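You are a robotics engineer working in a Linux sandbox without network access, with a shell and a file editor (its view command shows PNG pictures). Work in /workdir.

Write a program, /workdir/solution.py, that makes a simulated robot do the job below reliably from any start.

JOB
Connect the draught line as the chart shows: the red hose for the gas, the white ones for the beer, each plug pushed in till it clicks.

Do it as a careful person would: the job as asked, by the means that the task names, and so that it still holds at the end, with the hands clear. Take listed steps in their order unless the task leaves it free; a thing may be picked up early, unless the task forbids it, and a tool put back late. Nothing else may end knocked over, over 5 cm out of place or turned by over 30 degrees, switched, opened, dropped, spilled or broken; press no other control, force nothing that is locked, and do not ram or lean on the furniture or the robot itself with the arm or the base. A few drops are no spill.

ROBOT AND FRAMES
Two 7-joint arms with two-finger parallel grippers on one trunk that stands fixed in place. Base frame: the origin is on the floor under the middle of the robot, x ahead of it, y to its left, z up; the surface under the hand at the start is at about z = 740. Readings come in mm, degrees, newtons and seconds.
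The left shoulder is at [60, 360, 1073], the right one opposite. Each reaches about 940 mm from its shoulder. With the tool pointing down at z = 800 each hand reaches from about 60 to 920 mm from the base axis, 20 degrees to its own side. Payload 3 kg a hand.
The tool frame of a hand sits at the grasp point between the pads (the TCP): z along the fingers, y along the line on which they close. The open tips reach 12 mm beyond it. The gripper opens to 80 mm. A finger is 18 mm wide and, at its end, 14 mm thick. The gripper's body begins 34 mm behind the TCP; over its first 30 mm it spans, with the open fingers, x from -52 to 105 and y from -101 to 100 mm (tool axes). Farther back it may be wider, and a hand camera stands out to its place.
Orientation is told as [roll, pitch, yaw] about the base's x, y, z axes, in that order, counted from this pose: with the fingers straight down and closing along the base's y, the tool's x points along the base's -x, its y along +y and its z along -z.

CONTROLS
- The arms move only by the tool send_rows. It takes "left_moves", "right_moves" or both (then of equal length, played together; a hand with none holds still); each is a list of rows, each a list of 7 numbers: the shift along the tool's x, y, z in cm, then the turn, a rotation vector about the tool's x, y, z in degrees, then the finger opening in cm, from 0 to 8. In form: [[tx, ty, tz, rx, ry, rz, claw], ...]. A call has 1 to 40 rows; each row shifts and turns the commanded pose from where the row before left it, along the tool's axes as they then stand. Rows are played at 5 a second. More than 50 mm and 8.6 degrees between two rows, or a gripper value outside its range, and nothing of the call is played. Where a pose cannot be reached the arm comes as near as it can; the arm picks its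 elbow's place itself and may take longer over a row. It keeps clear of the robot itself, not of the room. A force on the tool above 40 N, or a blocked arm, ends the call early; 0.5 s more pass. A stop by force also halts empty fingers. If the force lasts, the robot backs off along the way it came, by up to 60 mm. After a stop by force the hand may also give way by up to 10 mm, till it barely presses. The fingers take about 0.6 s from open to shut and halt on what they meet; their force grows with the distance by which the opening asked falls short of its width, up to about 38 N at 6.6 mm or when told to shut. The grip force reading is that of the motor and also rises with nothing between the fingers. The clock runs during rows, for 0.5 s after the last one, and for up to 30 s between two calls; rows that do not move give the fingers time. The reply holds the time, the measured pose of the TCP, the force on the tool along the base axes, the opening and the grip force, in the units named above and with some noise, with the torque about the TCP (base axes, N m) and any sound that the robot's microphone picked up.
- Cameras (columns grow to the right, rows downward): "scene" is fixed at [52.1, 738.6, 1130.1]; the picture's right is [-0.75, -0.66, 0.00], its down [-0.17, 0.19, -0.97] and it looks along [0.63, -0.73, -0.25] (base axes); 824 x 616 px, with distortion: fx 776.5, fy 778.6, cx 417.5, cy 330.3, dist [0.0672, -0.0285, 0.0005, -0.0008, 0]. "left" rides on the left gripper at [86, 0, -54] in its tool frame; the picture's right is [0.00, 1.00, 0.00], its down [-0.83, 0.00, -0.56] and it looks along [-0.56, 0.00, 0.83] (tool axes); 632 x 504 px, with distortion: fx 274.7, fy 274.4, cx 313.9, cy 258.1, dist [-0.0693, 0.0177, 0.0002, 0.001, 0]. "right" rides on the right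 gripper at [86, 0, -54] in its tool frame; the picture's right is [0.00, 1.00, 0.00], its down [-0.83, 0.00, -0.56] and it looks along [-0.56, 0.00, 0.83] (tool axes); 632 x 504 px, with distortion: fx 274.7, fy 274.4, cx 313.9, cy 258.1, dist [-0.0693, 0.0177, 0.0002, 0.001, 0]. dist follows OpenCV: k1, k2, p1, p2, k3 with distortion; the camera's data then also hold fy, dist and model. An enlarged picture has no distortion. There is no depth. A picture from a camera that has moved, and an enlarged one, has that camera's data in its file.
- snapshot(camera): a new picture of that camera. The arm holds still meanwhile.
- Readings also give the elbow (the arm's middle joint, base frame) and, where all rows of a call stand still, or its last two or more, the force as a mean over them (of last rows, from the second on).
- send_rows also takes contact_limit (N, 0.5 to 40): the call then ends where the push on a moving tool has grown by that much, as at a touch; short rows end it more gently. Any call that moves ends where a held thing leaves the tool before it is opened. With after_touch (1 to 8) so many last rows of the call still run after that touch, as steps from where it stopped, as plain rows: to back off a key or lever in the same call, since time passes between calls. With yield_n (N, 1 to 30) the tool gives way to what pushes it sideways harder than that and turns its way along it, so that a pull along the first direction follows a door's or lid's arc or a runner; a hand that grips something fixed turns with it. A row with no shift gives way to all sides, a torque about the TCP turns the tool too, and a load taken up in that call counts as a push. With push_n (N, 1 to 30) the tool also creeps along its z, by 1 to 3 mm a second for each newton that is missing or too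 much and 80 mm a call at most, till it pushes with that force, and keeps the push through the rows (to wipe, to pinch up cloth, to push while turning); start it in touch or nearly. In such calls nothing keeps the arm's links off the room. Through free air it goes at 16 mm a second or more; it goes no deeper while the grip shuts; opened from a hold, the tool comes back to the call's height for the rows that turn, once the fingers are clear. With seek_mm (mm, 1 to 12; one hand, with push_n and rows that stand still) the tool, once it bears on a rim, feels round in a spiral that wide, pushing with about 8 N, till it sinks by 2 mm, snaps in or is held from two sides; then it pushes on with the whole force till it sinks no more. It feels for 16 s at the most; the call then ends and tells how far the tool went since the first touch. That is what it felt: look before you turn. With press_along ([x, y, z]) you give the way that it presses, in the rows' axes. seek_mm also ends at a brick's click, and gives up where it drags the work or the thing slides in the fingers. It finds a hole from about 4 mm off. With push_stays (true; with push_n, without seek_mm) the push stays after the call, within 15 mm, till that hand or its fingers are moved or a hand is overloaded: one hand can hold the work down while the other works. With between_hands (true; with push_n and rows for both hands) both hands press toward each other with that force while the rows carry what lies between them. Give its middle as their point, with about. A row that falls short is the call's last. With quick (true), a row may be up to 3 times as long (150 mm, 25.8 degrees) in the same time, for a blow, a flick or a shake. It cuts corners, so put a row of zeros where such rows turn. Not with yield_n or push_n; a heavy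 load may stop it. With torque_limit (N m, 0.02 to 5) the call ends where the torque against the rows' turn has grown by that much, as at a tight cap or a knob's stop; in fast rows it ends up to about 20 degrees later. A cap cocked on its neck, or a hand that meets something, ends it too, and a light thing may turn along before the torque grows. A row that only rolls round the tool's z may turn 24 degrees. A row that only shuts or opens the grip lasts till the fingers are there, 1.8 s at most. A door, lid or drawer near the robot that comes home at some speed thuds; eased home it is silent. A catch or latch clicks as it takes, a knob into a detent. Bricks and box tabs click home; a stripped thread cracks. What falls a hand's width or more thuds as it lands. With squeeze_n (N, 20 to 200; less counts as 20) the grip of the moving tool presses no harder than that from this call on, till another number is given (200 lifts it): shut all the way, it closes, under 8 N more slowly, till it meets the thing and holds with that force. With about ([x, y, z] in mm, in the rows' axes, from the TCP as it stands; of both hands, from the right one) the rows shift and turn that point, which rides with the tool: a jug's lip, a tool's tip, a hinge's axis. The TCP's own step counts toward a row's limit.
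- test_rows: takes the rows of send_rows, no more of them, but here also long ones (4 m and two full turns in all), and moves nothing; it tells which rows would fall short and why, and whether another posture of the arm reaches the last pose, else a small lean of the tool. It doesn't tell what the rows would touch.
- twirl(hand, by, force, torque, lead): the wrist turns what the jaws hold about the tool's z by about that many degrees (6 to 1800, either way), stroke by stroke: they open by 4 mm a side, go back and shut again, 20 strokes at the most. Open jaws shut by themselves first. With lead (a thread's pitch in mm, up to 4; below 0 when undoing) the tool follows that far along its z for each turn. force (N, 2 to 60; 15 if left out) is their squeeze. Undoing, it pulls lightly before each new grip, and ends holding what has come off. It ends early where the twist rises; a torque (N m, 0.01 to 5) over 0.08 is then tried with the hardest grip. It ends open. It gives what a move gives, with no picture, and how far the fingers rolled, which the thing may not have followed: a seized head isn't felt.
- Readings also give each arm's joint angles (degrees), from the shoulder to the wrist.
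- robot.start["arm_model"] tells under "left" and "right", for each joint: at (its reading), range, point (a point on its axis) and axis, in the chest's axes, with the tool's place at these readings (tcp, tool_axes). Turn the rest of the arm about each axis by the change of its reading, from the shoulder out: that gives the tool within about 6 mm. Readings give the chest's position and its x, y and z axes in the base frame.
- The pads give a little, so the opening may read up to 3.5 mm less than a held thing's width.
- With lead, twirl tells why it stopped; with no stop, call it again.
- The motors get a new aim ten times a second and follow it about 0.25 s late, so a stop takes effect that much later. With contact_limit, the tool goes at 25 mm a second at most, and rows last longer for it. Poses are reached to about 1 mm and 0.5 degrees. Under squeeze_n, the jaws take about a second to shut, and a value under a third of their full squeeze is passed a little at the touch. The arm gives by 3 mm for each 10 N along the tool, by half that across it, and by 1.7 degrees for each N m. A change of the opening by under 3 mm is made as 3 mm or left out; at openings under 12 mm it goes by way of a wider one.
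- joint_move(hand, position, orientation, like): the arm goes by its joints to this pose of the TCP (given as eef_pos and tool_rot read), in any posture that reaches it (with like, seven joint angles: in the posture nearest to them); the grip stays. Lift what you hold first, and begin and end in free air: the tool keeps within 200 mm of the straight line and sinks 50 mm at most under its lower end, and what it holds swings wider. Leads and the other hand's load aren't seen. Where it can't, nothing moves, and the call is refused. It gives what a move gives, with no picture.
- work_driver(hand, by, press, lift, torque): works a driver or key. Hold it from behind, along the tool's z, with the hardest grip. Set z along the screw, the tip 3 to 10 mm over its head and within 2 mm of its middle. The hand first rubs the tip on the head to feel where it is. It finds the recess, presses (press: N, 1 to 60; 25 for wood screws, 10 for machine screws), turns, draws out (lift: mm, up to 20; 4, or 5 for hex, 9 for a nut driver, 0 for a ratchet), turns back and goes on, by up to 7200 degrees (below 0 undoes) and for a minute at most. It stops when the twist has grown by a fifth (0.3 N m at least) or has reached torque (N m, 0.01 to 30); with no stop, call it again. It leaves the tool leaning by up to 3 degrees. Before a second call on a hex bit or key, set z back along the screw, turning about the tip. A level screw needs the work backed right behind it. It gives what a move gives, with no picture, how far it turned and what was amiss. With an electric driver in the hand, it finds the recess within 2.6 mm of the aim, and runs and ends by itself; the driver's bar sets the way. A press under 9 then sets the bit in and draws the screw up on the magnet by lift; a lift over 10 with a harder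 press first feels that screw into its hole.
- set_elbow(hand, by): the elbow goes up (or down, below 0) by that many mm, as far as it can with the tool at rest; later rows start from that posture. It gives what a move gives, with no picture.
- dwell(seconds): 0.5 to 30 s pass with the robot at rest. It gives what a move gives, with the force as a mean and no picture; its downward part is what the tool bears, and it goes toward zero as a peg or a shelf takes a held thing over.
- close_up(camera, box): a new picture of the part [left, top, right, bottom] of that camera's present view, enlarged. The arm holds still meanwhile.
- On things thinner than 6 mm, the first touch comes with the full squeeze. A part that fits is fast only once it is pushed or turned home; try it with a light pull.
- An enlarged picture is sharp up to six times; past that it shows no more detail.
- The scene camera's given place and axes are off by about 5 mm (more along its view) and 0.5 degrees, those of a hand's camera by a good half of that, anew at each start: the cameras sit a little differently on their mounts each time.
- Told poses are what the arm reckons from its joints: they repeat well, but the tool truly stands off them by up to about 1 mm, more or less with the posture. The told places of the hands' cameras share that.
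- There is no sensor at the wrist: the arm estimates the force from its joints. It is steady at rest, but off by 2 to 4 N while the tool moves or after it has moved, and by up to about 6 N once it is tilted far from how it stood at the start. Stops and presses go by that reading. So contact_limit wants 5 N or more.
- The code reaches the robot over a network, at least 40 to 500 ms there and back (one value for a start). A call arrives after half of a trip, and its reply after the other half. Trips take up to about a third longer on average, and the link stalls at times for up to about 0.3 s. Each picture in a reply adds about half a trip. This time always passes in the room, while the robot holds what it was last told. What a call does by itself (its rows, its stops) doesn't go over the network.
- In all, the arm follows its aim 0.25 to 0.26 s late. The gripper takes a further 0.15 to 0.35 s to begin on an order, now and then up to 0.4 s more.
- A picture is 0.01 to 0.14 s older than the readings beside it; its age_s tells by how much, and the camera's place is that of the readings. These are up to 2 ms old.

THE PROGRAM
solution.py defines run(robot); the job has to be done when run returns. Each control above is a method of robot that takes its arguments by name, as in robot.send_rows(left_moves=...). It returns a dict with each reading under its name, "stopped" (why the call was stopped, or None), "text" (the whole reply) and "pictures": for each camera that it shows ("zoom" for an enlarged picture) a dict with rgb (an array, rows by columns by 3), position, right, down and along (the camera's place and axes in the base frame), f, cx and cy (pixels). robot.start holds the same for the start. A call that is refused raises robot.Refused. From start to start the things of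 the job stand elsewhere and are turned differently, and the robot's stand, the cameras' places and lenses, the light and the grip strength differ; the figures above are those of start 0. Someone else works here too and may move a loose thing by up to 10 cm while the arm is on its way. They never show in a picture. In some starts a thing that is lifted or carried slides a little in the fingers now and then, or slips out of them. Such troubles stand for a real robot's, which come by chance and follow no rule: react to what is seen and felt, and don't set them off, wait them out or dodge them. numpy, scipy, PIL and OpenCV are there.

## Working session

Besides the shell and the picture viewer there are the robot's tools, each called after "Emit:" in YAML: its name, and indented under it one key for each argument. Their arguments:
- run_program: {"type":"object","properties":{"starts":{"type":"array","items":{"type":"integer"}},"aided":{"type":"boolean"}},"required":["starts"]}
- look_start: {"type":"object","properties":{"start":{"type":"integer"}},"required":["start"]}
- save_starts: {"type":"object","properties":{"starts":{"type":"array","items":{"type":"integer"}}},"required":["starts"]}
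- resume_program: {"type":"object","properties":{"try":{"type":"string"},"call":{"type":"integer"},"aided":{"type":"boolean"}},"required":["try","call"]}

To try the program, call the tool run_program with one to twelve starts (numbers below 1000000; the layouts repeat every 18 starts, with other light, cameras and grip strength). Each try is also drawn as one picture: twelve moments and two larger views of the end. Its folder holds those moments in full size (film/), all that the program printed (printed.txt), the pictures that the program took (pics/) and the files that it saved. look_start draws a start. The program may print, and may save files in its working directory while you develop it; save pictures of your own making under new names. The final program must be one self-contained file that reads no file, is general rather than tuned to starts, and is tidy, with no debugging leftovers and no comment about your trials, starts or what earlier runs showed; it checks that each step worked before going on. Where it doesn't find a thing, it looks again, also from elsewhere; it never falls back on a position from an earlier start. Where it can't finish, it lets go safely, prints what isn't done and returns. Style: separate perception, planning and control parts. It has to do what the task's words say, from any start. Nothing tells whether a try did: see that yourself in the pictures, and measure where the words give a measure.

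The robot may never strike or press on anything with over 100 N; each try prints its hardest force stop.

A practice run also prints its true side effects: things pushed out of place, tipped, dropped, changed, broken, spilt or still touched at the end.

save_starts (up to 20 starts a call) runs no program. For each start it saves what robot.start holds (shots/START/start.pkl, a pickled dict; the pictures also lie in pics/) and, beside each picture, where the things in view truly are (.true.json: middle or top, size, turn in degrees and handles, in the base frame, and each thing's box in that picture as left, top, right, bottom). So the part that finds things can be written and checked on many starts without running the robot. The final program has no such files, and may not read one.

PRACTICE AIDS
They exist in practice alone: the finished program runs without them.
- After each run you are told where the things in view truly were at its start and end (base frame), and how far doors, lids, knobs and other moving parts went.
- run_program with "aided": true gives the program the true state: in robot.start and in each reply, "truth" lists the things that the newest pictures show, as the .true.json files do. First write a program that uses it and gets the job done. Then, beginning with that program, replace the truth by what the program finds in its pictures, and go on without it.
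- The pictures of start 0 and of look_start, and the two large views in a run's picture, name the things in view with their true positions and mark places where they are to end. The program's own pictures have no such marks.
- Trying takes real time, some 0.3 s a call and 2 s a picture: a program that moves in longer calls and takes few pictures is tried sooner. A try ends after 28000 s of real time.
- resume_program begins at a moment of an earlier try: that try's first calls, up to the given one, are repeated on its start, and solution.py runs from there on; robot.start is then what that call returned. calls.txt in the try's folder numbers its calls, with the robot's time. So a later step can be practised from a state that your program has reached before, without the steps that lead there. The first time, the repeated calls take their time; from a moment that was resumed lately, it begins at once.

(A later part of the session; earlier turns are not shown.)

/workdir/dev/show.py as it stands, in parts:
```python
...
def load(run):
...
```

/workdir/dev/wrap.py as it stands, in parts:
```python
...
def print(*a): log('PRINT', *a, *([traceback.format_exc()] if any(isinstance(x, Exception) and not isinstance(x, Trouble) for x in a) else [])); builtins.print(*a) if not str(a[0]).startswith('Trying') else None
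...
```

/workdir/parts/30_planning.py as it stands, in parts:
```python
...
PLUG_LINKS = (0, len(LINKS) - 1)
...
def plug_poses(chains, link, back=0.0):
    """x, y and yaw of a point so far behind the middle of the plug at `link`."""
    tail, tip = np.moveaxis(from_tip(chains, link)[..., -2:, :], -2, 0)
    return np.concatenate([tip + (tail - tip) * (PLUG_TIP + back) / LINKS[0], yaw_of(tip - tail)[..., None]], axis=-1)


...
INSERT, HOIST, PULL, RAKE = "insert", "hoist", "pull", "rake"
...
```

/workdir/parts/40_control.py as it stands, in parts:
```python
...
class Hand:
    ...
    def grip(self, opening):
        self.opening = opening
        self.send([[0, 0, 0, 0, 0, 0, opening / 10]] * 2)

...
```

View /workdir/view/m.png

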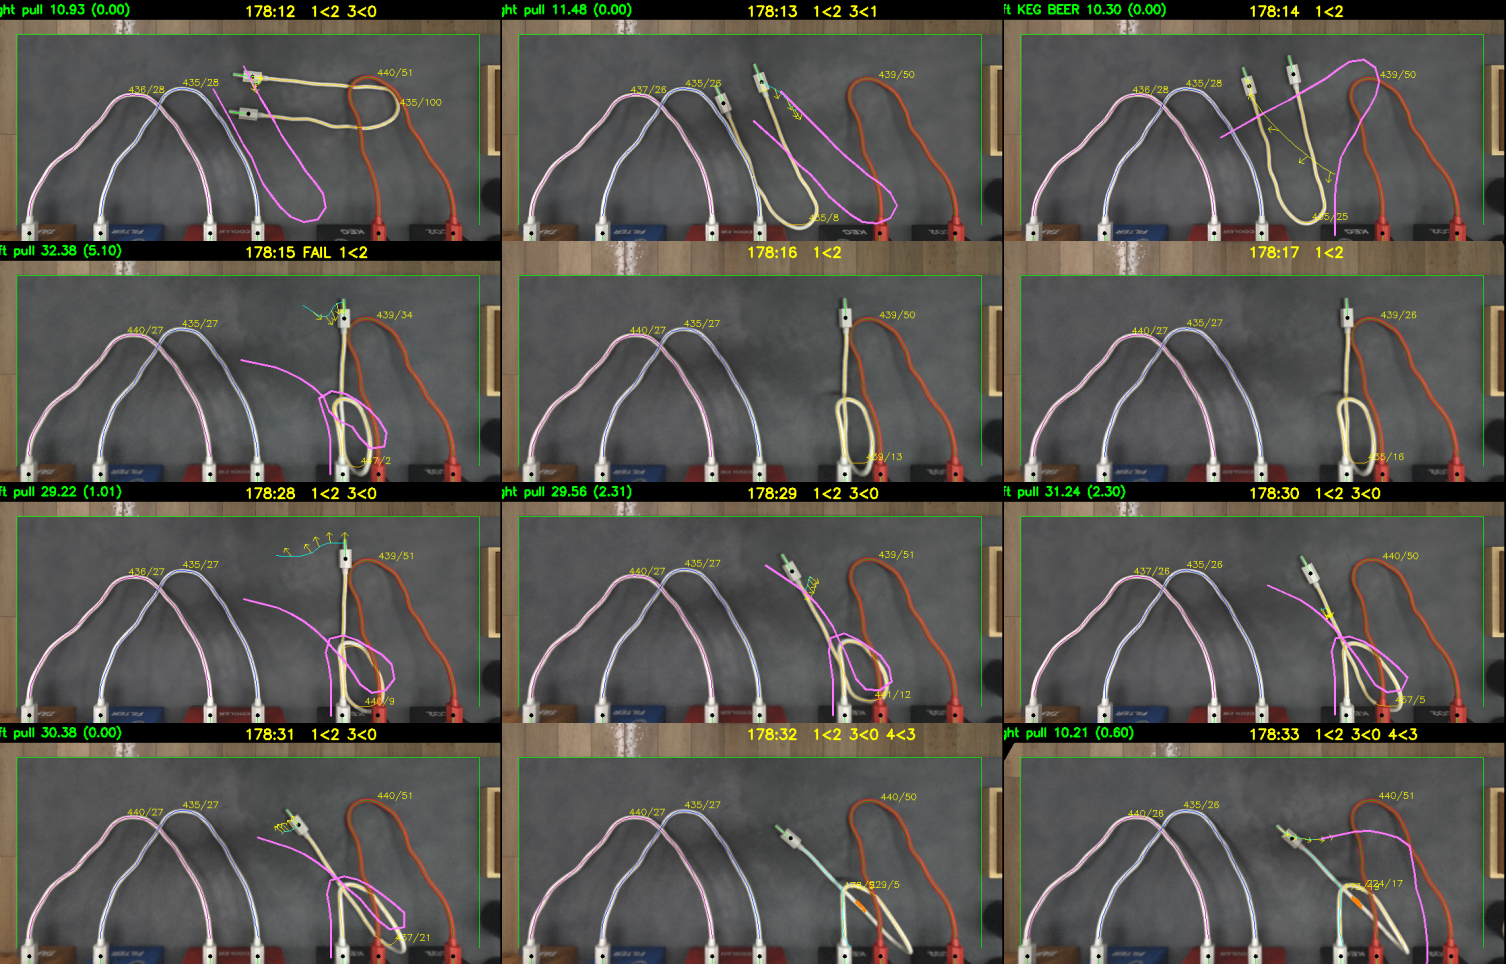

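```bash
cd /workdir; export OMP_NUM_THREADS=1; grep -A16 "MOVE pull white left None link 21 \[543" runs/062_start178/log.txt | cut -c1-215 | sed 's/J \[.*\] //' | tail -n 12; awk '/^PRESS TAP IN/{n++} n==1' runs/062_start178/log.txt | head -18 | cut -c1-215 | sed 's/J \[.*\] //' ; cat > dev/t63.py <<'EOF'
# first insertions: turn of the hand against the error of the foreseen free plug
__name__='x';exec(open('/workdir/dev/show.py').read())
rows=[]
for run in sorted(sum((glob.glob('runs/'+p) for p in sys.argv[1:]),[])):
    try: st,O=load(run)
    except Exception: continue
    for k,(o,n) in enumerate(zip(O,O[1:])):
        m=o['move']
        if m and m.grip.kind==INSERT and not m.hose.ports and o['ok']:
            h=[h for h in n['scene'].hoses if m.grip.port in h.ports]
            if not h: continue
            e=[e for e in h[0].ends if e and not e.port]
            p=plug_poses(m.outcome,PLUG_LINKS[m.grip.link==0])
            err=np.linalg.norm(e[0].centre[:2]-p[:2]) if e else 999
            more=0
            for q in O[k+1:]:
                if q['move'] and q['move'].grip.kind==INSERT and q['ok']: break
                more+=bool(q['move'])
            rows.append((abs(m.grip.start[2]),err,more,run[5:]+':%d'%k))
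for lo,hi in((0,30),(30,60),(60,90),(90,110),(110,130),(130,400)):
    R=[r for r in rows if lo<=r[0]<hi]
    if R: print(lo,hi,len(R),'err',np.percentile([r[1] for r in R],[50,90,100]).round(),'extra moves',np.mean([r[2] for r in R]).round(2),[(r[3],int(r[0]),int(r[1]),r[2]) for r in R if r[2]>1 or lo>=110][:10])
EOF
python dev/t63.py '04[347]*' '062*'
```

```text
   FIT [575.9 169.6 748.1] -177.5 pitch 6.8 from [570.8 170.2 748.3] -178.6 q 0.81
   TEST 19 True
   833.4 l [552.2 168.7 802.9] [-0.2, 0.1, 2.6] F [-0.4, 1.0, -0.1] w 15.4 J [23, 24, -1, 131, 2, 24, 22]
   836.1 l [552.1 169.3 762.6] [-0.2, 0.0, 2.6] F [-0.2, 0.1, 0.3] w 16.6 stopped in row 5 (left hand): the force on the tool changed by as much as was asked; the commanded pose now lie
   837.2 l [552.6 168.9 781.3] [-0.2, -0.1, 2.6] F [0.8, 1.1, 1.1] w 14.1 stopped in row 2 (left hand): the held thing left the tool; the commanded pose is now the measured one
   838.0 l [552.5 168.8 767.6] [-0.2, 0.0, 2.6] F [1.4, 0.4, 1.7] w 14.1 J [21, 29, 0, 129, 0, 20, 23]
   839.5 l [552.5 169.  767.5] [-0.2, 0.0, 2.6] F [1.2, 0.3, 1.7] w 50.2 J [21, 29, 0, 129, 0, 20, 23]
   842.4 l [552.2 169.  824.3] [-0.2, -0.1, 2.6] F [1.0, 0.3, -0.4] w 50.2 J [21, 21, 0, 131, 0, 26, 23]
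   849.5 l [552.  169.1 989.7] [-0.2, -0.1, 2.6] F [0.4, 0.3, -0.9] w 80.0 J [21, 2, 0, 128, 0, 49, 23]
PRINT Trying anew: the fingers met something
   851.9 l [ 653.9   14.3 1091.5] [0.3, 8.1, 0.1] F [2.1, 0.9, -0.9] w 80.0 J [28, 30, 1, 70, 2, 85, 29]
SCENE ('CO2 OUT', 'COOLER IN', 'COOLER OUT', 'FILTER OUT', 'KEG BEER', 'KEG GAS', 'TAP IN') [('r', ['CO2 OUT', 'KEG GAS'], 439, 50, True, []), ('w', ['COOLER IN', 'FILTER OUT'], 435, 27, True, [2]), ('w', ['COOLER O
PRESS TAP IN
   1013.6 l [ 350.1  480.4 1119.7] [0.0, 0.1, 0.2] F [-0.2, 2.7, -0.6] w 79.7 J [-22, -45, 0, 151, 0, 73, -22]
   1016.3 r [ 745.7 -270.2  990.4] [0.1, -24.9, 0.1] F [1.3, -2.3, -0.2] w 80.0 J [7, 20, 0, 112, -7, 22, 13]
   1018.0 r [ 745.8 -269.9  875.3] [0.2, -24.9, -0.1] F [1.7, -0.9, -0.4] w 25.0 J [9, 32, -2, 112, -9, 10, 16]
   1021.8 r [ 766.6 -270.4  799.7] [0.1, -24.8, -0.1] F [1.9, -0.3, 1.0] w 25.0 J [9, 44, -3, 104, -9, 6, 16]
   1023.1 r [ 767.2 -270.1  799.9] [0.1, -24.8, -0.1] F [1.5, -1.2, 1.0] w 15.7 J [9, 44, -3, 104, -9, 6, 16]
   1026.0 r [ 767.4 -270.2  799.6] [0.2, -24.5, -0.1] F [-2.5, -1.5, 1.3] w 15.7 stopped in row 11 (right hand): the force on the tool changed by as much as was asked; the commanded pos
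   1027.5 r [ 767.5 -270.2  799.7] [-0.2, -24.2, 0.0] F [-29.7, -2.8, 8.4] w 15.7 J [9, 44, -3, 104, -9, 7, 16]
   1029.7 r [ 767.5 -270.2  799.8] [-0.2, -24.2, 0.0] F [1.4, -0.5, 0.9] w 24.6 J [9, 44, -3, 104, -9, 7, 16]
   1031.2 r [ 769.4 -270.   809. ] [0.1, -25.0, -0.1] F [-1.8, -1.5, 0.2] w 24.6 stopped in row 2 (right hand): the force on the tool changed by as much as was asked; the commanded pose
   1032.5 r [ 767.2 -270.3  814. ] [0.1, -25.1, -0.1] F [-1.2, -1.5, -0.8] w 24.6 stopped in row 1 (right hand): the force on the tool changed by as much as was asked; the commanded pos
   1033.3 r [ 767.5 -270.2  813.9] [0.2, -25.3, -0.2] F [-3.2, -2.0, -0.6] w 24.6 J [9, 42, -3, 105, -9, 6, 16]
   1035.1 r [ 767.5 -270.2  814.2] [0.2, -25.5, -0.2] F [1.6, -1.6, -0.5] w 49.6 J [9, 42, -3, 105, -9, 6, 16]
   1036.4 r [ 766.5 -270.1  815.4] [-0.1, -25.0, 0.0] F [-2.2, -1.0, -0.1] w 49.6 stopped in row 1 (right hand): the force on the tool changed by as much as was asked; the commanded pos
   1037.1 r [ 766.5 -270.2  815.4] [-0.1, -25.0, 0.0] F [-2.5, -1.2, -0.1] w 49.6 J [9, 42, -3, 105, -9, 7, 16]
   1039.1 r [ 766.5 -270.2  815.7] [-0.1, -25.2, 0.0] F [1.6, -1.6, 0.3] w 79.7 J [9, 42, -3, 105, -9, 6, 16]
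   1040.3 r [ 765.8 -269.5  816.6] [0.1, -24.8, -0.1] F [-0.9, -2.3, -0.6] w 79.7 stopped in row 1 (right hand): the force on the tool changed by as much as was asked; the commanded pos
   1041.1 r [ 766.  -269.5  816.6] [0.1, -25.0, -0.1] F [-1.8, -1.6, -0.7] w 79.7 J [9, 42, -3, 105, -9, 7, 16]
0 30 73 err [15. 67. 92.] extra moves 0.12 [('047_start129:9', 13, 9, 2)]
30 60 66 err [13. 70. 95.] extra moves 0.44 [('044_start119:5', 48, 24, 2), ('044_start119:13', 43, 9, 2), ('044_start122:3', 50, 39, 2), ('044_start137:14', 45, 6, 2), ('047_start125:10', 47, 68, 2), ('047_start129:18', 48, 69, 2), ('047_start134:12', 47, 5, 3), ('062_start173:11', 56, 88, 6)]
60 90 32 err [ 15.  58. 111.] extra moves 0.25 [('062_start176:6', 62, 108, 2)]
90 110 18 err [17. 40. 54.] extra moves 0.17 [('043_start106:12', 95, 18, 2)]
110 130 1 err [54. 54. 54.] extra moves 0.0 [('047_start131:7', 110, 53, 0)]
130 400 1 err [183. 183. 183.] extra moves 7.0 [('062_start178:14', 163, 183, 7)]
```

```bash
cd /workdir; wc -l parts/*; cat parts/50_job.py
```

```text
    86 parts/00_head.py
   611 parts/20_perception.py
  1006 parts/30_planning.py
   368 parts/40_control.py
   203 parts/50_job.py
  2274 total


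# ---------------------------------------------------------------------------------------------
# The job
# ---------------------------------------------------------------------------------------------

# Views of the sockets, as for the right hand: offset along the row, distance, yaw, tilt, roll.
SOCKET_VIEWS = ((-20, 270, 0, 25, 0), (-50, 260, -30, 22, 0), (110, 260, 0, 28, 0),
                (80, 280, 35, 22, 0), (100, 280, 0, 12, 22), (0, 280, 0, 12, -22))
ROW_LENGTH = 340.0          # roughly, from the filter to the middle of the other half of the row
SURVEY_TILT = -8.0
SURVEY_OFFSETS = (0, 70, -70, 130, -130)    # tried in turn while no move is found
MOST_MOVES = 60


class Job:
    def __init__(self, robot):
        self.hands = {side: Hand(robot, side) for side in ("left", "right")}
        self.hand = self.hands["right"]
        self.random = np.random.default_rng(0)
        self.sockets = {}       # as each arm reckons them
        self.entered = set()    # the ports to which a plug has been brought
        self.unsure = set()     # those of them in which it may not be home
        self.presses = Counter()
        self.scene = None
        self.viewpoints = list(SURVEY_OFFSETS)
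        self.failed = []        # the grips that came to nothing
        self.spent = Counter()  # the moves toward each line since the last click
        # An odd picture can also leave a fit with nothing to work on.
        self.setbacks = Trouble, robot.Refused, ValueError, IndexError

    def use(self, side):
        """Make that hand the working one; the other gets out of its way."""
        self.hands["left" if side == "right" else "right"].park()
        self.hand = self.hands[side]
        self.hand.rise()
        return self.hand

    def find_sockets(self):
        for x, y in ((450, -150), (520, -60), (420, -260), (450, -150)):
            try:
                hand = self.use("right")
                hand.jump(np.array([x, y, BENCH_Z + 340.0]), FINGERS_DOWN, 0.0)
                rough = find_filter(hand.look())
                if rough is None:
                    raise Trouble("the filter is not in view")
                views = {side: self.view_sockets(side, rough) for side in ("right", "left")}
                self.sockets, mounts = measure_sockets(views, {s: h.mount for s, h in self.hands.items()}, rough[0])
            except self.setbacks as trouble:
                print("Looking again:", trouble)
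            else:
                for side, hand in self.hands.items():
                    hand.mount = mounts[side]
                return
        raise Trouble("the sockets were not found")

    def view_sockets(self, side, rough):
        hand, views = self.use(side), []
        sign = hand.arm.sign
        for offset, distance, yaw, tilt, roll in SOCKET_VIEWS:
            target = np.array([rough[0], rough[1] + ROW_LENGTH * (side == "left") + sign * offset, BENCH_Z + 50])
            sight = hand_axes(sign * yaw, tilt, sign * roll) @ [-0.45, 0.0, 0.893]
            hand.place_camera(target - distance * sight, sign * yaw, tilt, sign * roll)
            views.append(hand.look())
        return views

    def look_down(self, eye):
        """Put the working hand's camera at `eye`, or the other's if that is a stretch for it."""
        axes = hand_axes(0.0, SURVEY_TILT)

        def effort(side):
            strain = self.hands[side].arm.strain(eye - axes @ CAMERA_MOUNT[:3], axes, 0.0)
            return max(strain, 0.9), side != self.hand.side

        hand = self.use(min(self.hands, key=effort))
        hand.place_camera(eye, 0.0, SURVEY_TILT)
        return hand

    def survey(self, aside):
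        """Look down on the bench, from so far `aside` of its middle, and trace the hoses."""
        places = np.array(list(self.sockets["right"].values()))
        face_x, middle = places[:, 0].mean(), (places[:, 1].min() + places[:, 1].max()) / 2
        hand = self.look_down(np.array([face_x - 215, middle + aside, BENCH_Z + 420]))
        sockets = self.sockets[hand.side]
        tiles = [hand.look(np.c_[grid((face_x - 340, face_x + 45), middle + np.array(ys)), np.full(4, BENCH_Z)])
                 for ys in ((-385, 12), (-12, 390))]
        bench = BenchMap(tiles, face_x, (middle - 395, middle + 395))
        area = self.scene.area if self.scene else bench.free_area()
        seated = [seated_end(port, sockets[port]) for port in sorted(self.entered)]
        seated = [end for end in seated if bench.holds_plug(end, COLOUR_OF[end.port])]
        hoses = []
        for colour in ("red", "white"):
            ends = [end for end in seated if COLOUR_OF[end.port] == colour] + find_plugs(bench, colour, seated, area)
            hoses += trace_hoses(bench, colour, ends, area, self.scene.hoses if self.scene else [])
        note_crossings(bench, hoses)
        self.scene = Scene(sockets, area, hoses, tuple(end.port for end in seated), find_strays(bench, hoses, area))

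    def missing(self):
        """The lines of the chart that the last look does not show as connected."""
        if self.scene is None:
            return [ports for _, *ports in CHART]
        astray = {port for hose in self.scene.hoses for port in hose.ports
                  if hose.certainty > 10 and len(hose.ports) == 2 and MATE_OF[port] not in hose.ports}
        return [ports for _, *ports in CHART if not set(ports) <= set(self.scene.taken) - astray]

    def carry_out(self, move):
        grip = move.grip
        hand = self.use(grip.side)
        try:
            (place, axes), plug = aim(hand, self.scene, move)
            route = pick_route(hand, self.scene, move, (place, axes))
            lower(hand, place, axes)
            if grip.kind != RAKE:
                take_hold(hand, grip)
            tip = plug and (plug.tip - hand.position) @ hand.axes * [1, 0, 1]
            try:
                carry(hand, self.scene, move, route)
                if grip.kind == INSERT:
                    self.entered.add(grip.port)
                    self.unsure.add(grip.port)
                    plug_in(hand, self.sockets[grip.side][grip.port], grip, tip)
                    self.unsure.remove(grip.port)
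            except Trouble:
                carry_back(hand, route)
                raise
        finally:
            let_go(hand, grip)

    def advance(self):
        """Choose the next move and carry it out."""
        arms = {side: hand.arm for side, hand in self.hands.items()}
        move = choose_move(self.scene, arms, self.failed, self.spent, self.random)
        if move is None:
            raise Trouble("no way to go on is in sight")
        self.viewpoints = list(SURVEY_OFFSETS)
        self.spent[move.line] += 1
        self.failed.append(move.grip)
        self.carry_out(move)
        self.failed.pop()
        if move.grip.kind == INSERT:
            self.spent.clear()

    def plug_to_press(self):
        """A port whose plug may not be home and can be gripped, or None. A tug puts them all in doubt."""
        for hand in self.hands.values():
            if hand.tugged:
                self.unsure |= self.entered
                self.presses.clear()
            hand.tugged = False
        return next((port for port in self.scene.taken
                     if port in self.unsure and self.presses[port] < 2 and regrip_pose(self.scene, port)), None)

    def press_home(self, port):
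        self.viewpoints = list(SURVEY_OFFSETS)
        self.presses[port] += 1
        place, axes = regrip_pose(self.scene, port)
        hand = self.use("left" if place[1] > 0 else "right")
        press_again(hand, place + self.sockets[hand.side][port] - self.scene.sockets[port], axes)
        self.unsure.remove(port)

    def connect(self):
        for _ in range(MOST_MOVES):
            try:
                self.survey(aside=self.viewpoints.pop(0))
                port = self.plug_to_press()
                if port:
                    self.press_home(port)
                elif self.missing():
                    self.advance()
                else:
                    return
            except self.setbacks as trouble:
                print("Trying anew:", trouble)
            if not self.viewpoints:
                return

    def finish(self):
        for hand in self.hands.values():
            try:
                hand.park()
            except self.setbacks as trouble:
                print("A hand is not parked:", trouble)

    def report(self):
        missing = self.missing()
        for _, *ports in CHART:
            if ports in missing:
                print("Not done: {} to {}".format(*ports))
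            elif self.unsure & set(ports):
                print("Connected, but a plug may not be all the way home: {} to {}".format(*ports))
        if not missing:
            print("All four lines are connected.")


def run(robot):
    job = Job(robot)
    try:
        job.find_sockets()
        job.connect()
    except Trouble as trouble:
        print("Giving up:", trouble)
    job.finish()
    job.report()
```

```bash
cd /workdir; cat parts/40_control.py
```

```text
# ---------------------------------------------------------------------------------------------
# Control
# ---------------------------------------------------------------------------------------------

CAMERA_MOUNT = np.array([86.0, 0.0, -54.0, 0.0, 0.0, 0.0])
PUSH = 28.0


class Hand:
    """One arm with its gripper and camera. Rows count from the pose last told, which is kept here."""

    def __init__(self, robot, side):
        self.robot, self.side = robot, side
        self.arm = Arm(robot.start, side)
        self.mount = CAMERA_MOUNT
        self.clicked = False    # a plug was heard to go home
        self.tugged = False     # a hose has held the hand back, or a plug was heard to come out
        self.note(robot.start)
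        self.aim, self.opening = (self.position, self.axes), 80.0
        self.lens = robot.start["pictures"][side]
        self.lens_axes = {key: self.axes.T @ self.lens[key] for key in ("right", "down", "along")}
        self.parked = False

    def note(self, reply):
        self.position = np.array(reply[self.side + "_eef_pos"], float)
        self.axes = Rotation.from_euler("xyz", reply[self.side + "_tool_rot"], degrees=True).as_matrix() @ FINGERS_DOWN
        self.width = reply[self.side + "_grip_width"]
        self.report = reply["text"]
        sounds = " ".join(re.findall(r"^heard.*", self.report, re.MULTILINE))
        self.clicked |= "snap" in sounds or "click" in sounds
        self.tugged |= "pop" in sounds

    def rows_through(self, poses, step, turn):
        place, axes = self.aim
        rows = []
        for goal, goal_axes in poses:
            whole = Rotation.from_matrix(axes.T @ goal_axes).as_rotvec(degrees=True)
            count = int(max(1, np.ceil(np.linalg.norm(goal - place) / step), np.ceil(np.linalg.norm(whole) / turn)))
            for _ in range(count):
                rows.append([*(axes.T @ (goal - place) / count / 10), *(whole / count), self.opening / 10])
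                axes = axes @ Rotation.from_rotvec(whole / count, degrees=True).as_matrix()
            place = goal
        return np.array(rows).tolist()

    def send(self, rows, **options):
        """Play rows; returns whether they ran to their end."""
        self.parked = False
        for first in range(0, len(rows), 40):
            reply = self.robot.send_rows(**{self.side + "_moves": rows[first:first + 40]}, **options)
            self.note(reply)
            place, axes = self.aim
            for row in rows[first:first + 40]:
                place = place + 10 * axes @ row[:3]
                axes = axes @ Rotation.from_rotvec(row[3:6], degrees=True).as_matrix()
            short = np.linalg.norm(place - self.position) > 4 or np.trace(axes.T @ self.axes) < 2.995
            self.aim = (self.position, self.axes) if reply["stopped"] or short or "push_n" in options else (place, axes)
            if reply["stopped"] or short and "push_n" not in options:
                return False
        return True

    def move(self, *poses, step=40.0, turn=8.0, **options):
        return self.send(self.rows_through(poses, step, turn), **options)

    def shift(self, offset, **options):
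        return self.move((self.aim[0] + offset, self.aim[1]), **options)

    def in_reach(self, *poses):
        rows = self.rows_through(poses, 1000.0, 90.0)
        return "fall short" not in self.robot.test_rows(**{self.side + "_moves": rows})["text"]

    def grip(self, opening):
        self.opening = opening
        self.send([[0, 0, 0, 0, 0, 0, opening / 10]] * 2)

    def press(self, rows, force, **options):
        """Play rows while pressing toward the appliances, and hold still for a second after them."""
        self.send(rows + [[0, 0, 0, 0, 0, 0, self.opening / 10]] * 5, push_n=force,
                  press_along=(self.axes.T @ X).tolist(), **options)

    def seek(self):
        """Feel round for a socket ahead and push in; returns whether it was found."""
        self.press([], PUSH, seek_mm=6)
        told = re.search(r"since the first touch: \[(.*?)\]", self.report)
        went = np.array(told[1].split(","), float) if told else np.zeros(3)
        return (went[0] > 3.5 or "bears again" in self.report) and abs(went @ self.axes[:, 1]) < 3.5

    def settle(self):
        """With no load on the hand, it stands where it was last told to."""
        self.aim = self.position, self.axes

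    def rise(self):
        if self.position[2] < HOVER_Z - 5:
            self.shift((HOVER_Z - self.aim[0][2]) * Z)

    def swing(self, place, axes, yaw):
        """Move by the joints, into the posture that suits that yaw; returns whether the hand arrived."""
        self.parked = False
        posture, _ = self.arm.posture(place, axes, yaw)
        angles = Rotation.from_matrix(axes @ FINGERS_DOWN).as_euler("xyz", degrees=True)
        try:
            self.note(self.robot.joint_move(hand=self.side, position=place.tolist(), orientation=angles.tolist(),
                                            like=posture.tolist()))
        except self.robot.Refused:
            return False
        arrived = np.linalg.norm(self.position - place) < 5
        self.aim = (place, axes) if arrived else (self.position, self.axes)
        return arrived

    def jump(self, *goal):
        """Go to a (place, axes, yaw) high above the bench, if need be by way of an easy pose."""
        easy = np.array([500.0, -100.0 * self.arm.sign, BENCH_Z + 380]), FINGERS_DOWN, 0.0
        if not (self.swing(*goal) or self.swing(*easy) and self.swing(*goal)):
            raise Trouble(f"the {self.side} hand cannot get there")

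    def park(self):
        if not self.parked:
            self.rise()
            self.jump(np.array([350.0, -480.0 * self.arm.sign, BENCH_Z + 380]), FINGERS_DOWN, 0.0)
            self.parked = True

    def place_camera(self, eye, yaw, tilt, roll=0.0):
        axes = hand_axes(yaw, tilt, roll)
        self.jump(eye - axes @ self.mount[:3], axes, yaw)

    def look(self, points=None):
        """A picture; with `points`, an enlarged one of the part that holds them."""
        if points is None:
            reply = self.robot.snapshot(camera=self.side)
        else:
            lens = dict(self.lens, **{key: self.axes @ axis for key, axis in self.lens_axes.items()})
            uv = View(lens, self.position, self.axes, self.mount).project(points)
            size = np.array(self.lens["rgb"].shape[1::-1])
            low = np.clip(uv.min(axis=0), 0, size - 60)
            high = np.clip(uv.max(axis=0), low + 60, size)
            reply = self.robot.close_up(camera=self.side, box=np.r_[low, high].astype(int).tolist())
        return View(next(iter(reply["pictures"].values())), self.position, self.axes, self.mount)

    def look_round(self, point, reach):
        return self.look(point + np.c_[grid((-reach, reach), (-reach, reach)), np.zeros(4)])


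def hover(hand, grip, height):
    """Bring the upright, open hand over the place of a grip."""
    hand.jump(np.r_[grip.start[:2], HOVER_Z], hand_axes(grip.start[2]), grip.start[2])
    hand.opening = grip.opening
    if not hand.shift((BENCH_Z + height - HOVER_Z) * Z):
        raise Trouble("the place is out of reach")


def look_from_beside(hand, scene, point, yaw):
    """Views of a point from one side of the hand's place: one, or none if there is no room."""
    above, axes = hand.aim
    beside = max((above + side * axes[:, 1] for side in (-100, 100)),
                 key=lambda place: min(scene.firm_gap(place, axes), 20) - hand.arm.strain(place, axes, yaw))
    views = [hand.look_round(point, 35)] if scene.firm_gap(beside, axes) > 5 and hand.move((beside, axes)) else []
    hand.move((above, axes))
    return views


def aim_at_plug(hand, scene, move):
    """Look at the plug from several places; returns the pose in which to grip it and the plug as seen."""
    grip, colour = move.grip, move.hose.colour
    seen = move.hose.ends[grip.link > 0]
    hover(hand, grip, 140)
    views = [hand.look_round(seen.centre, 40)]
    plug, contrast = fit_plug(views, colour, seen, 8)
    if contrast < 0.7 or abs(plug.yaw - seen.yaw) > 15:
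        raise Trouble("the plug is not where it was")
    if grip.kind == INSERT:
        views += look_from_beside(hand, scene, plug.centre, grip.start[2])
    place, axes = hold_pose(scene, grip, plug)
    if not hand.move((place + 55 * Z, axes), step=20):
        raise Trouble("the plug is out of reach")
    views.append(hand.look_round(plug.centre, 30))
    plug, contrast = fit_plug(views, colour, plug, 2)
    if contrast < 0.55:
        raise Trouble("the plug has moved")
    return hold_pose(scene, grip, plug), plug


def aim_at_stretch(hand, move):
    """Look along the stretch of hose from close by; returns the pose in which to grip it."""
    grip = move.grip
    hover(hand, grip, 80)
    spot = move.hose.points[np.linalg.norm(move.hose.points[:, :2] - grip.start[:2], axis=1).argmin()]
    spot = np.r_[grip.start[:2], spot[2]]
    search = grip.opening / 2 + 4
    shift, contrast = find_stretch(hand.look_round(spot, search + 21), move.hose.colour, spot, grip.start[2], search)
    if contrast < 0.6:
        raise Trouble("the hose is not where it was")
    place, axes = floor_poses(grip.start, 0.0)
    return place + shift * heading(grip.start[2] + 90), axes


def aim_at_rake(hand, move):
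    """See from close by that the hose still lies as it did; returns the pose in which to begin raking."""
    grip, points = move.grip, move.hose.points
    hover(hand, grip, 140)
    k = np.linalg.norm(points[1:-1, :2] - grip.start[:2], axis=1).argmin() + 1
    view = hand.look_round(points[k], 35)
    shift, contrast = find_stretch(view, move.hose.colour, points[k], yaw_of(points[k + 1] - points[k - 1]))
    if contrast < 0.5 or abs(shift) > 4:
        raise Trouble("the hose is not where it was")
    place, axes = floor_poses(grip.start, grip.tilt)
    if not hand.move((np.r_[place[:2], hand.aim[0][2]], axes)):
        raise Trouble("the place is out of reach")
    return place, axes


def aim(hand, scene, move):
    """The pose in which the move begins, and the plug there, if any."""
    grip = move.grip
    if grip.on_plug:
        return aim_at_plug(hand, scene, move)
    return (aim_at_stretch(hand, move) if grip.kind == PULL else aim_at_rake(hand, move)), None


def lower(hand, place, axes):
    """Lower the open fingers to the bench."""
    hand.move((np.r_[place[:2], place[2] + 50], axes), step=20)
    if not hand.move((place, axes), step=10, contact_limit=9) and hand.position[2] > place[2] + 1.5:
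        raise Trouble("the fingers met something")


def check_hold(hand, width):
    if not width - 3.5 < hand.width < width + 2.5:
        raise Trouble(f"the fingers are {hand.width:.0f} mm apart, not {width:.0f}")


def take_hold(hand, grip):
    """Shut the fingers. If they shut on nothing, the hose may be propped up: try further up."""
    hand.grip(0.0)
    for _ in range(2):
        if hand.width < 2:
            hand.grip(grip.opening)
            hand.shift(14 * Z, step=14)
            hand.grip(0.0)
    check_hold(hand, grip.width)


def pick_route(hand, scene, move, first):
    """A route for the move that the arm can play, at best one that leaves the wrist unwound."""
    grip, ending, proof = move.grip, [], []
    if grip.kind == INSERT:
        place, axes = socket_pose(scene.sockets[grip.port], grip.port, grip.roll, HOME + 4)
        ending, proof = [(place, axes)], [(place - 60 * X, axes), (place - 60 * X + 40 * Z, FINGERS_DOWN)]
    for extra in (ending + proof, ending):
        for route in routes(scene, move, hand.arm):
            if hand.in_reach(first, *route, *extra):
                return route
    raise Trouble("the move is out of reach")


def carry(hand, scene, move, route):
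    """Take the hose along the route, feeling for snags unless it hangs free."""
    feeling = {"contact_limit": 14}
    backed_out = hand.aim[0] + backing_out(scene, move), hand.aim[1]
    if not (hand.move(backed_out, route[0], step=18, **feeling)
            and hand.move(*route[1:], step=15, turn=6, **({} if move.grip.kind == HOIST else feeling))):
        hand.tugged |= hand.width > 2
        raise Trouble("the hose has caught on something or slipped")


def push_home(hand, pose):
    """Push on a plug whose stem is in a socket till it clicks; `pose` gives the hand's pose for a depth."""
    def depth():
        return hand.position[0] - pose(0)[0][0]

    def push():
        hand.shift((HOME + 9 - depth()) * X, step=1.2, contact_limit=34)

    place, axes = pose(0)
    up = np.cross(X, axes[:, 1])
    offset = (hand.position - place) @ up
    if abs(offset) < 2.5:
        push()
    for beyond in (0, 2, 5):        # aslant in the fingers: it straightens as the hand comes in line with the socket
        if not hand.clicked and depth() < HOME - 2:
            hand.press(hand.rows_through([(pose(depth())[0] - np.copysign(beyond, offset) * up, axes)], 0.8, 1.0), PUSH)
    if not hand.clicked and depth() > HOME - 4:
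        push()
    if not hand.clicked and depth() > HOME - 2:     # slid back in the fingers: take it anew
        hand.grip(PLUG_OPENING)
        hand.settle()
        hand.move(pose(HOME - 7), step=3, turn=3)
        hand.grip(0.0)
        push()


def plug_in(hand, socket, grip, tip):
    """Push the plug in hand into the socket till it clicks; `tip` is the end of its stem in the tool frame."""
    def pose(depth):
        axes = hand_axes(0.0, grip.tilt, grip.roll)
        return socket + depth * X - axes @ tip, axes

    hand.clicked = False
    hand.move(pose(-20), step=15, contact_limit=20)
    hand.move(pose(-3), step=10, contact_limit=8)
    check_hold(hand, grip.width)
    if hand.seek() and not hand.clicked:
        push_home(hand, pose)
    if not hand.clicked:
        hand.shift(-10 * X, step=3)
        hand.shift((pose(-20)[0][0] - hand.aim[0][0]) * X, step=10, contact_limit=20)
        hand.settle()
        raise Trouble("the plug does not click")
    hand.press([], PUSH)        # it clicks a little before it is all the way home
    hand.grip(PLUG_OPENING)
    hand.shift(-50 * hand.axes[:, 2], step=15)


def press_again(hand, place, axes):
    """Grip a plug that stands in its socket, at that pose, and push till it clicks or goes no further."""
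    above = place - 50 * axes[:, 2]
    hand.jump(np.r_[above[:2], HOVER_Z], axes, 0.0)
    hand.opening = PLUG_OPENING
    try:
        if not (hand.move((above + 30 * Z, axes))
                and hand.move((above, axes), (place, axes), step=10, contact_limit=9)):
            raise Trouble("the fingers met something")
        hand.grip(0.0)
        check_hold(hand, 2 * PLUG_RADIUS)
        hand.clicked = False
        if hand.shift(22 * X, step=1.2, contact_limit=34) and not hand.clicked:
            raise Trouble("the plug slides in the fingers")
        hand.press([], PUSH)
    finally:
        hand.grip(PLUG_OPENING)
        hand.shift(-50 * hand.axes[:, 2], step=15, contact_limit=12)
        withdraw(hand)


def carry_back(hand, route):
    """Take what is still in hand back along the route."""
    if hand.width > 2:
        nearest = np.argmin([np.linalg.norm(place - hand.position) + 50 * np.linalg.norm(axes - hand.axes)
                             for place, axes in route])
        hand.move(*route[nearest::-1], step=18, turn=7, contact_limit=20)


def rise_freely(hand):
    """Rise from the bench; returns False, back down again, if a hose has hooked on a finger."""
    start = hand.aim[0][2]
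    for height in (BENCH_Z + 85, HOVER_Z):
        if hand.aim[0][2] < height and not hand.shift((height - hand.aim[0][2]) * Z, step=20, contact_limit=12):
            hand.tugged = True
            hand.shift(min(start + 5 - hand.aim[0][2], 0.0) * Z, step=20)
            return False
        hand.opening = 80.0
    return True


def withdraw(hand):
    for opening in (50.0, 80.0, 30.0):
        if rise_freely(hand):
            return
        hand.grip(opening)


def let_go(hand, grip):
    """Put down what the hand still holds, and rise."""
    if hand.opening == 0:
        if hand.width > 2:
            hand.shift(min(floor_height(grip.tilt) + 4 - hand.aim[0][2], 0.0) * Z, step=10, contact_limit=8)
        hand.grip(grip.opening)
    withdraw(hand)
```

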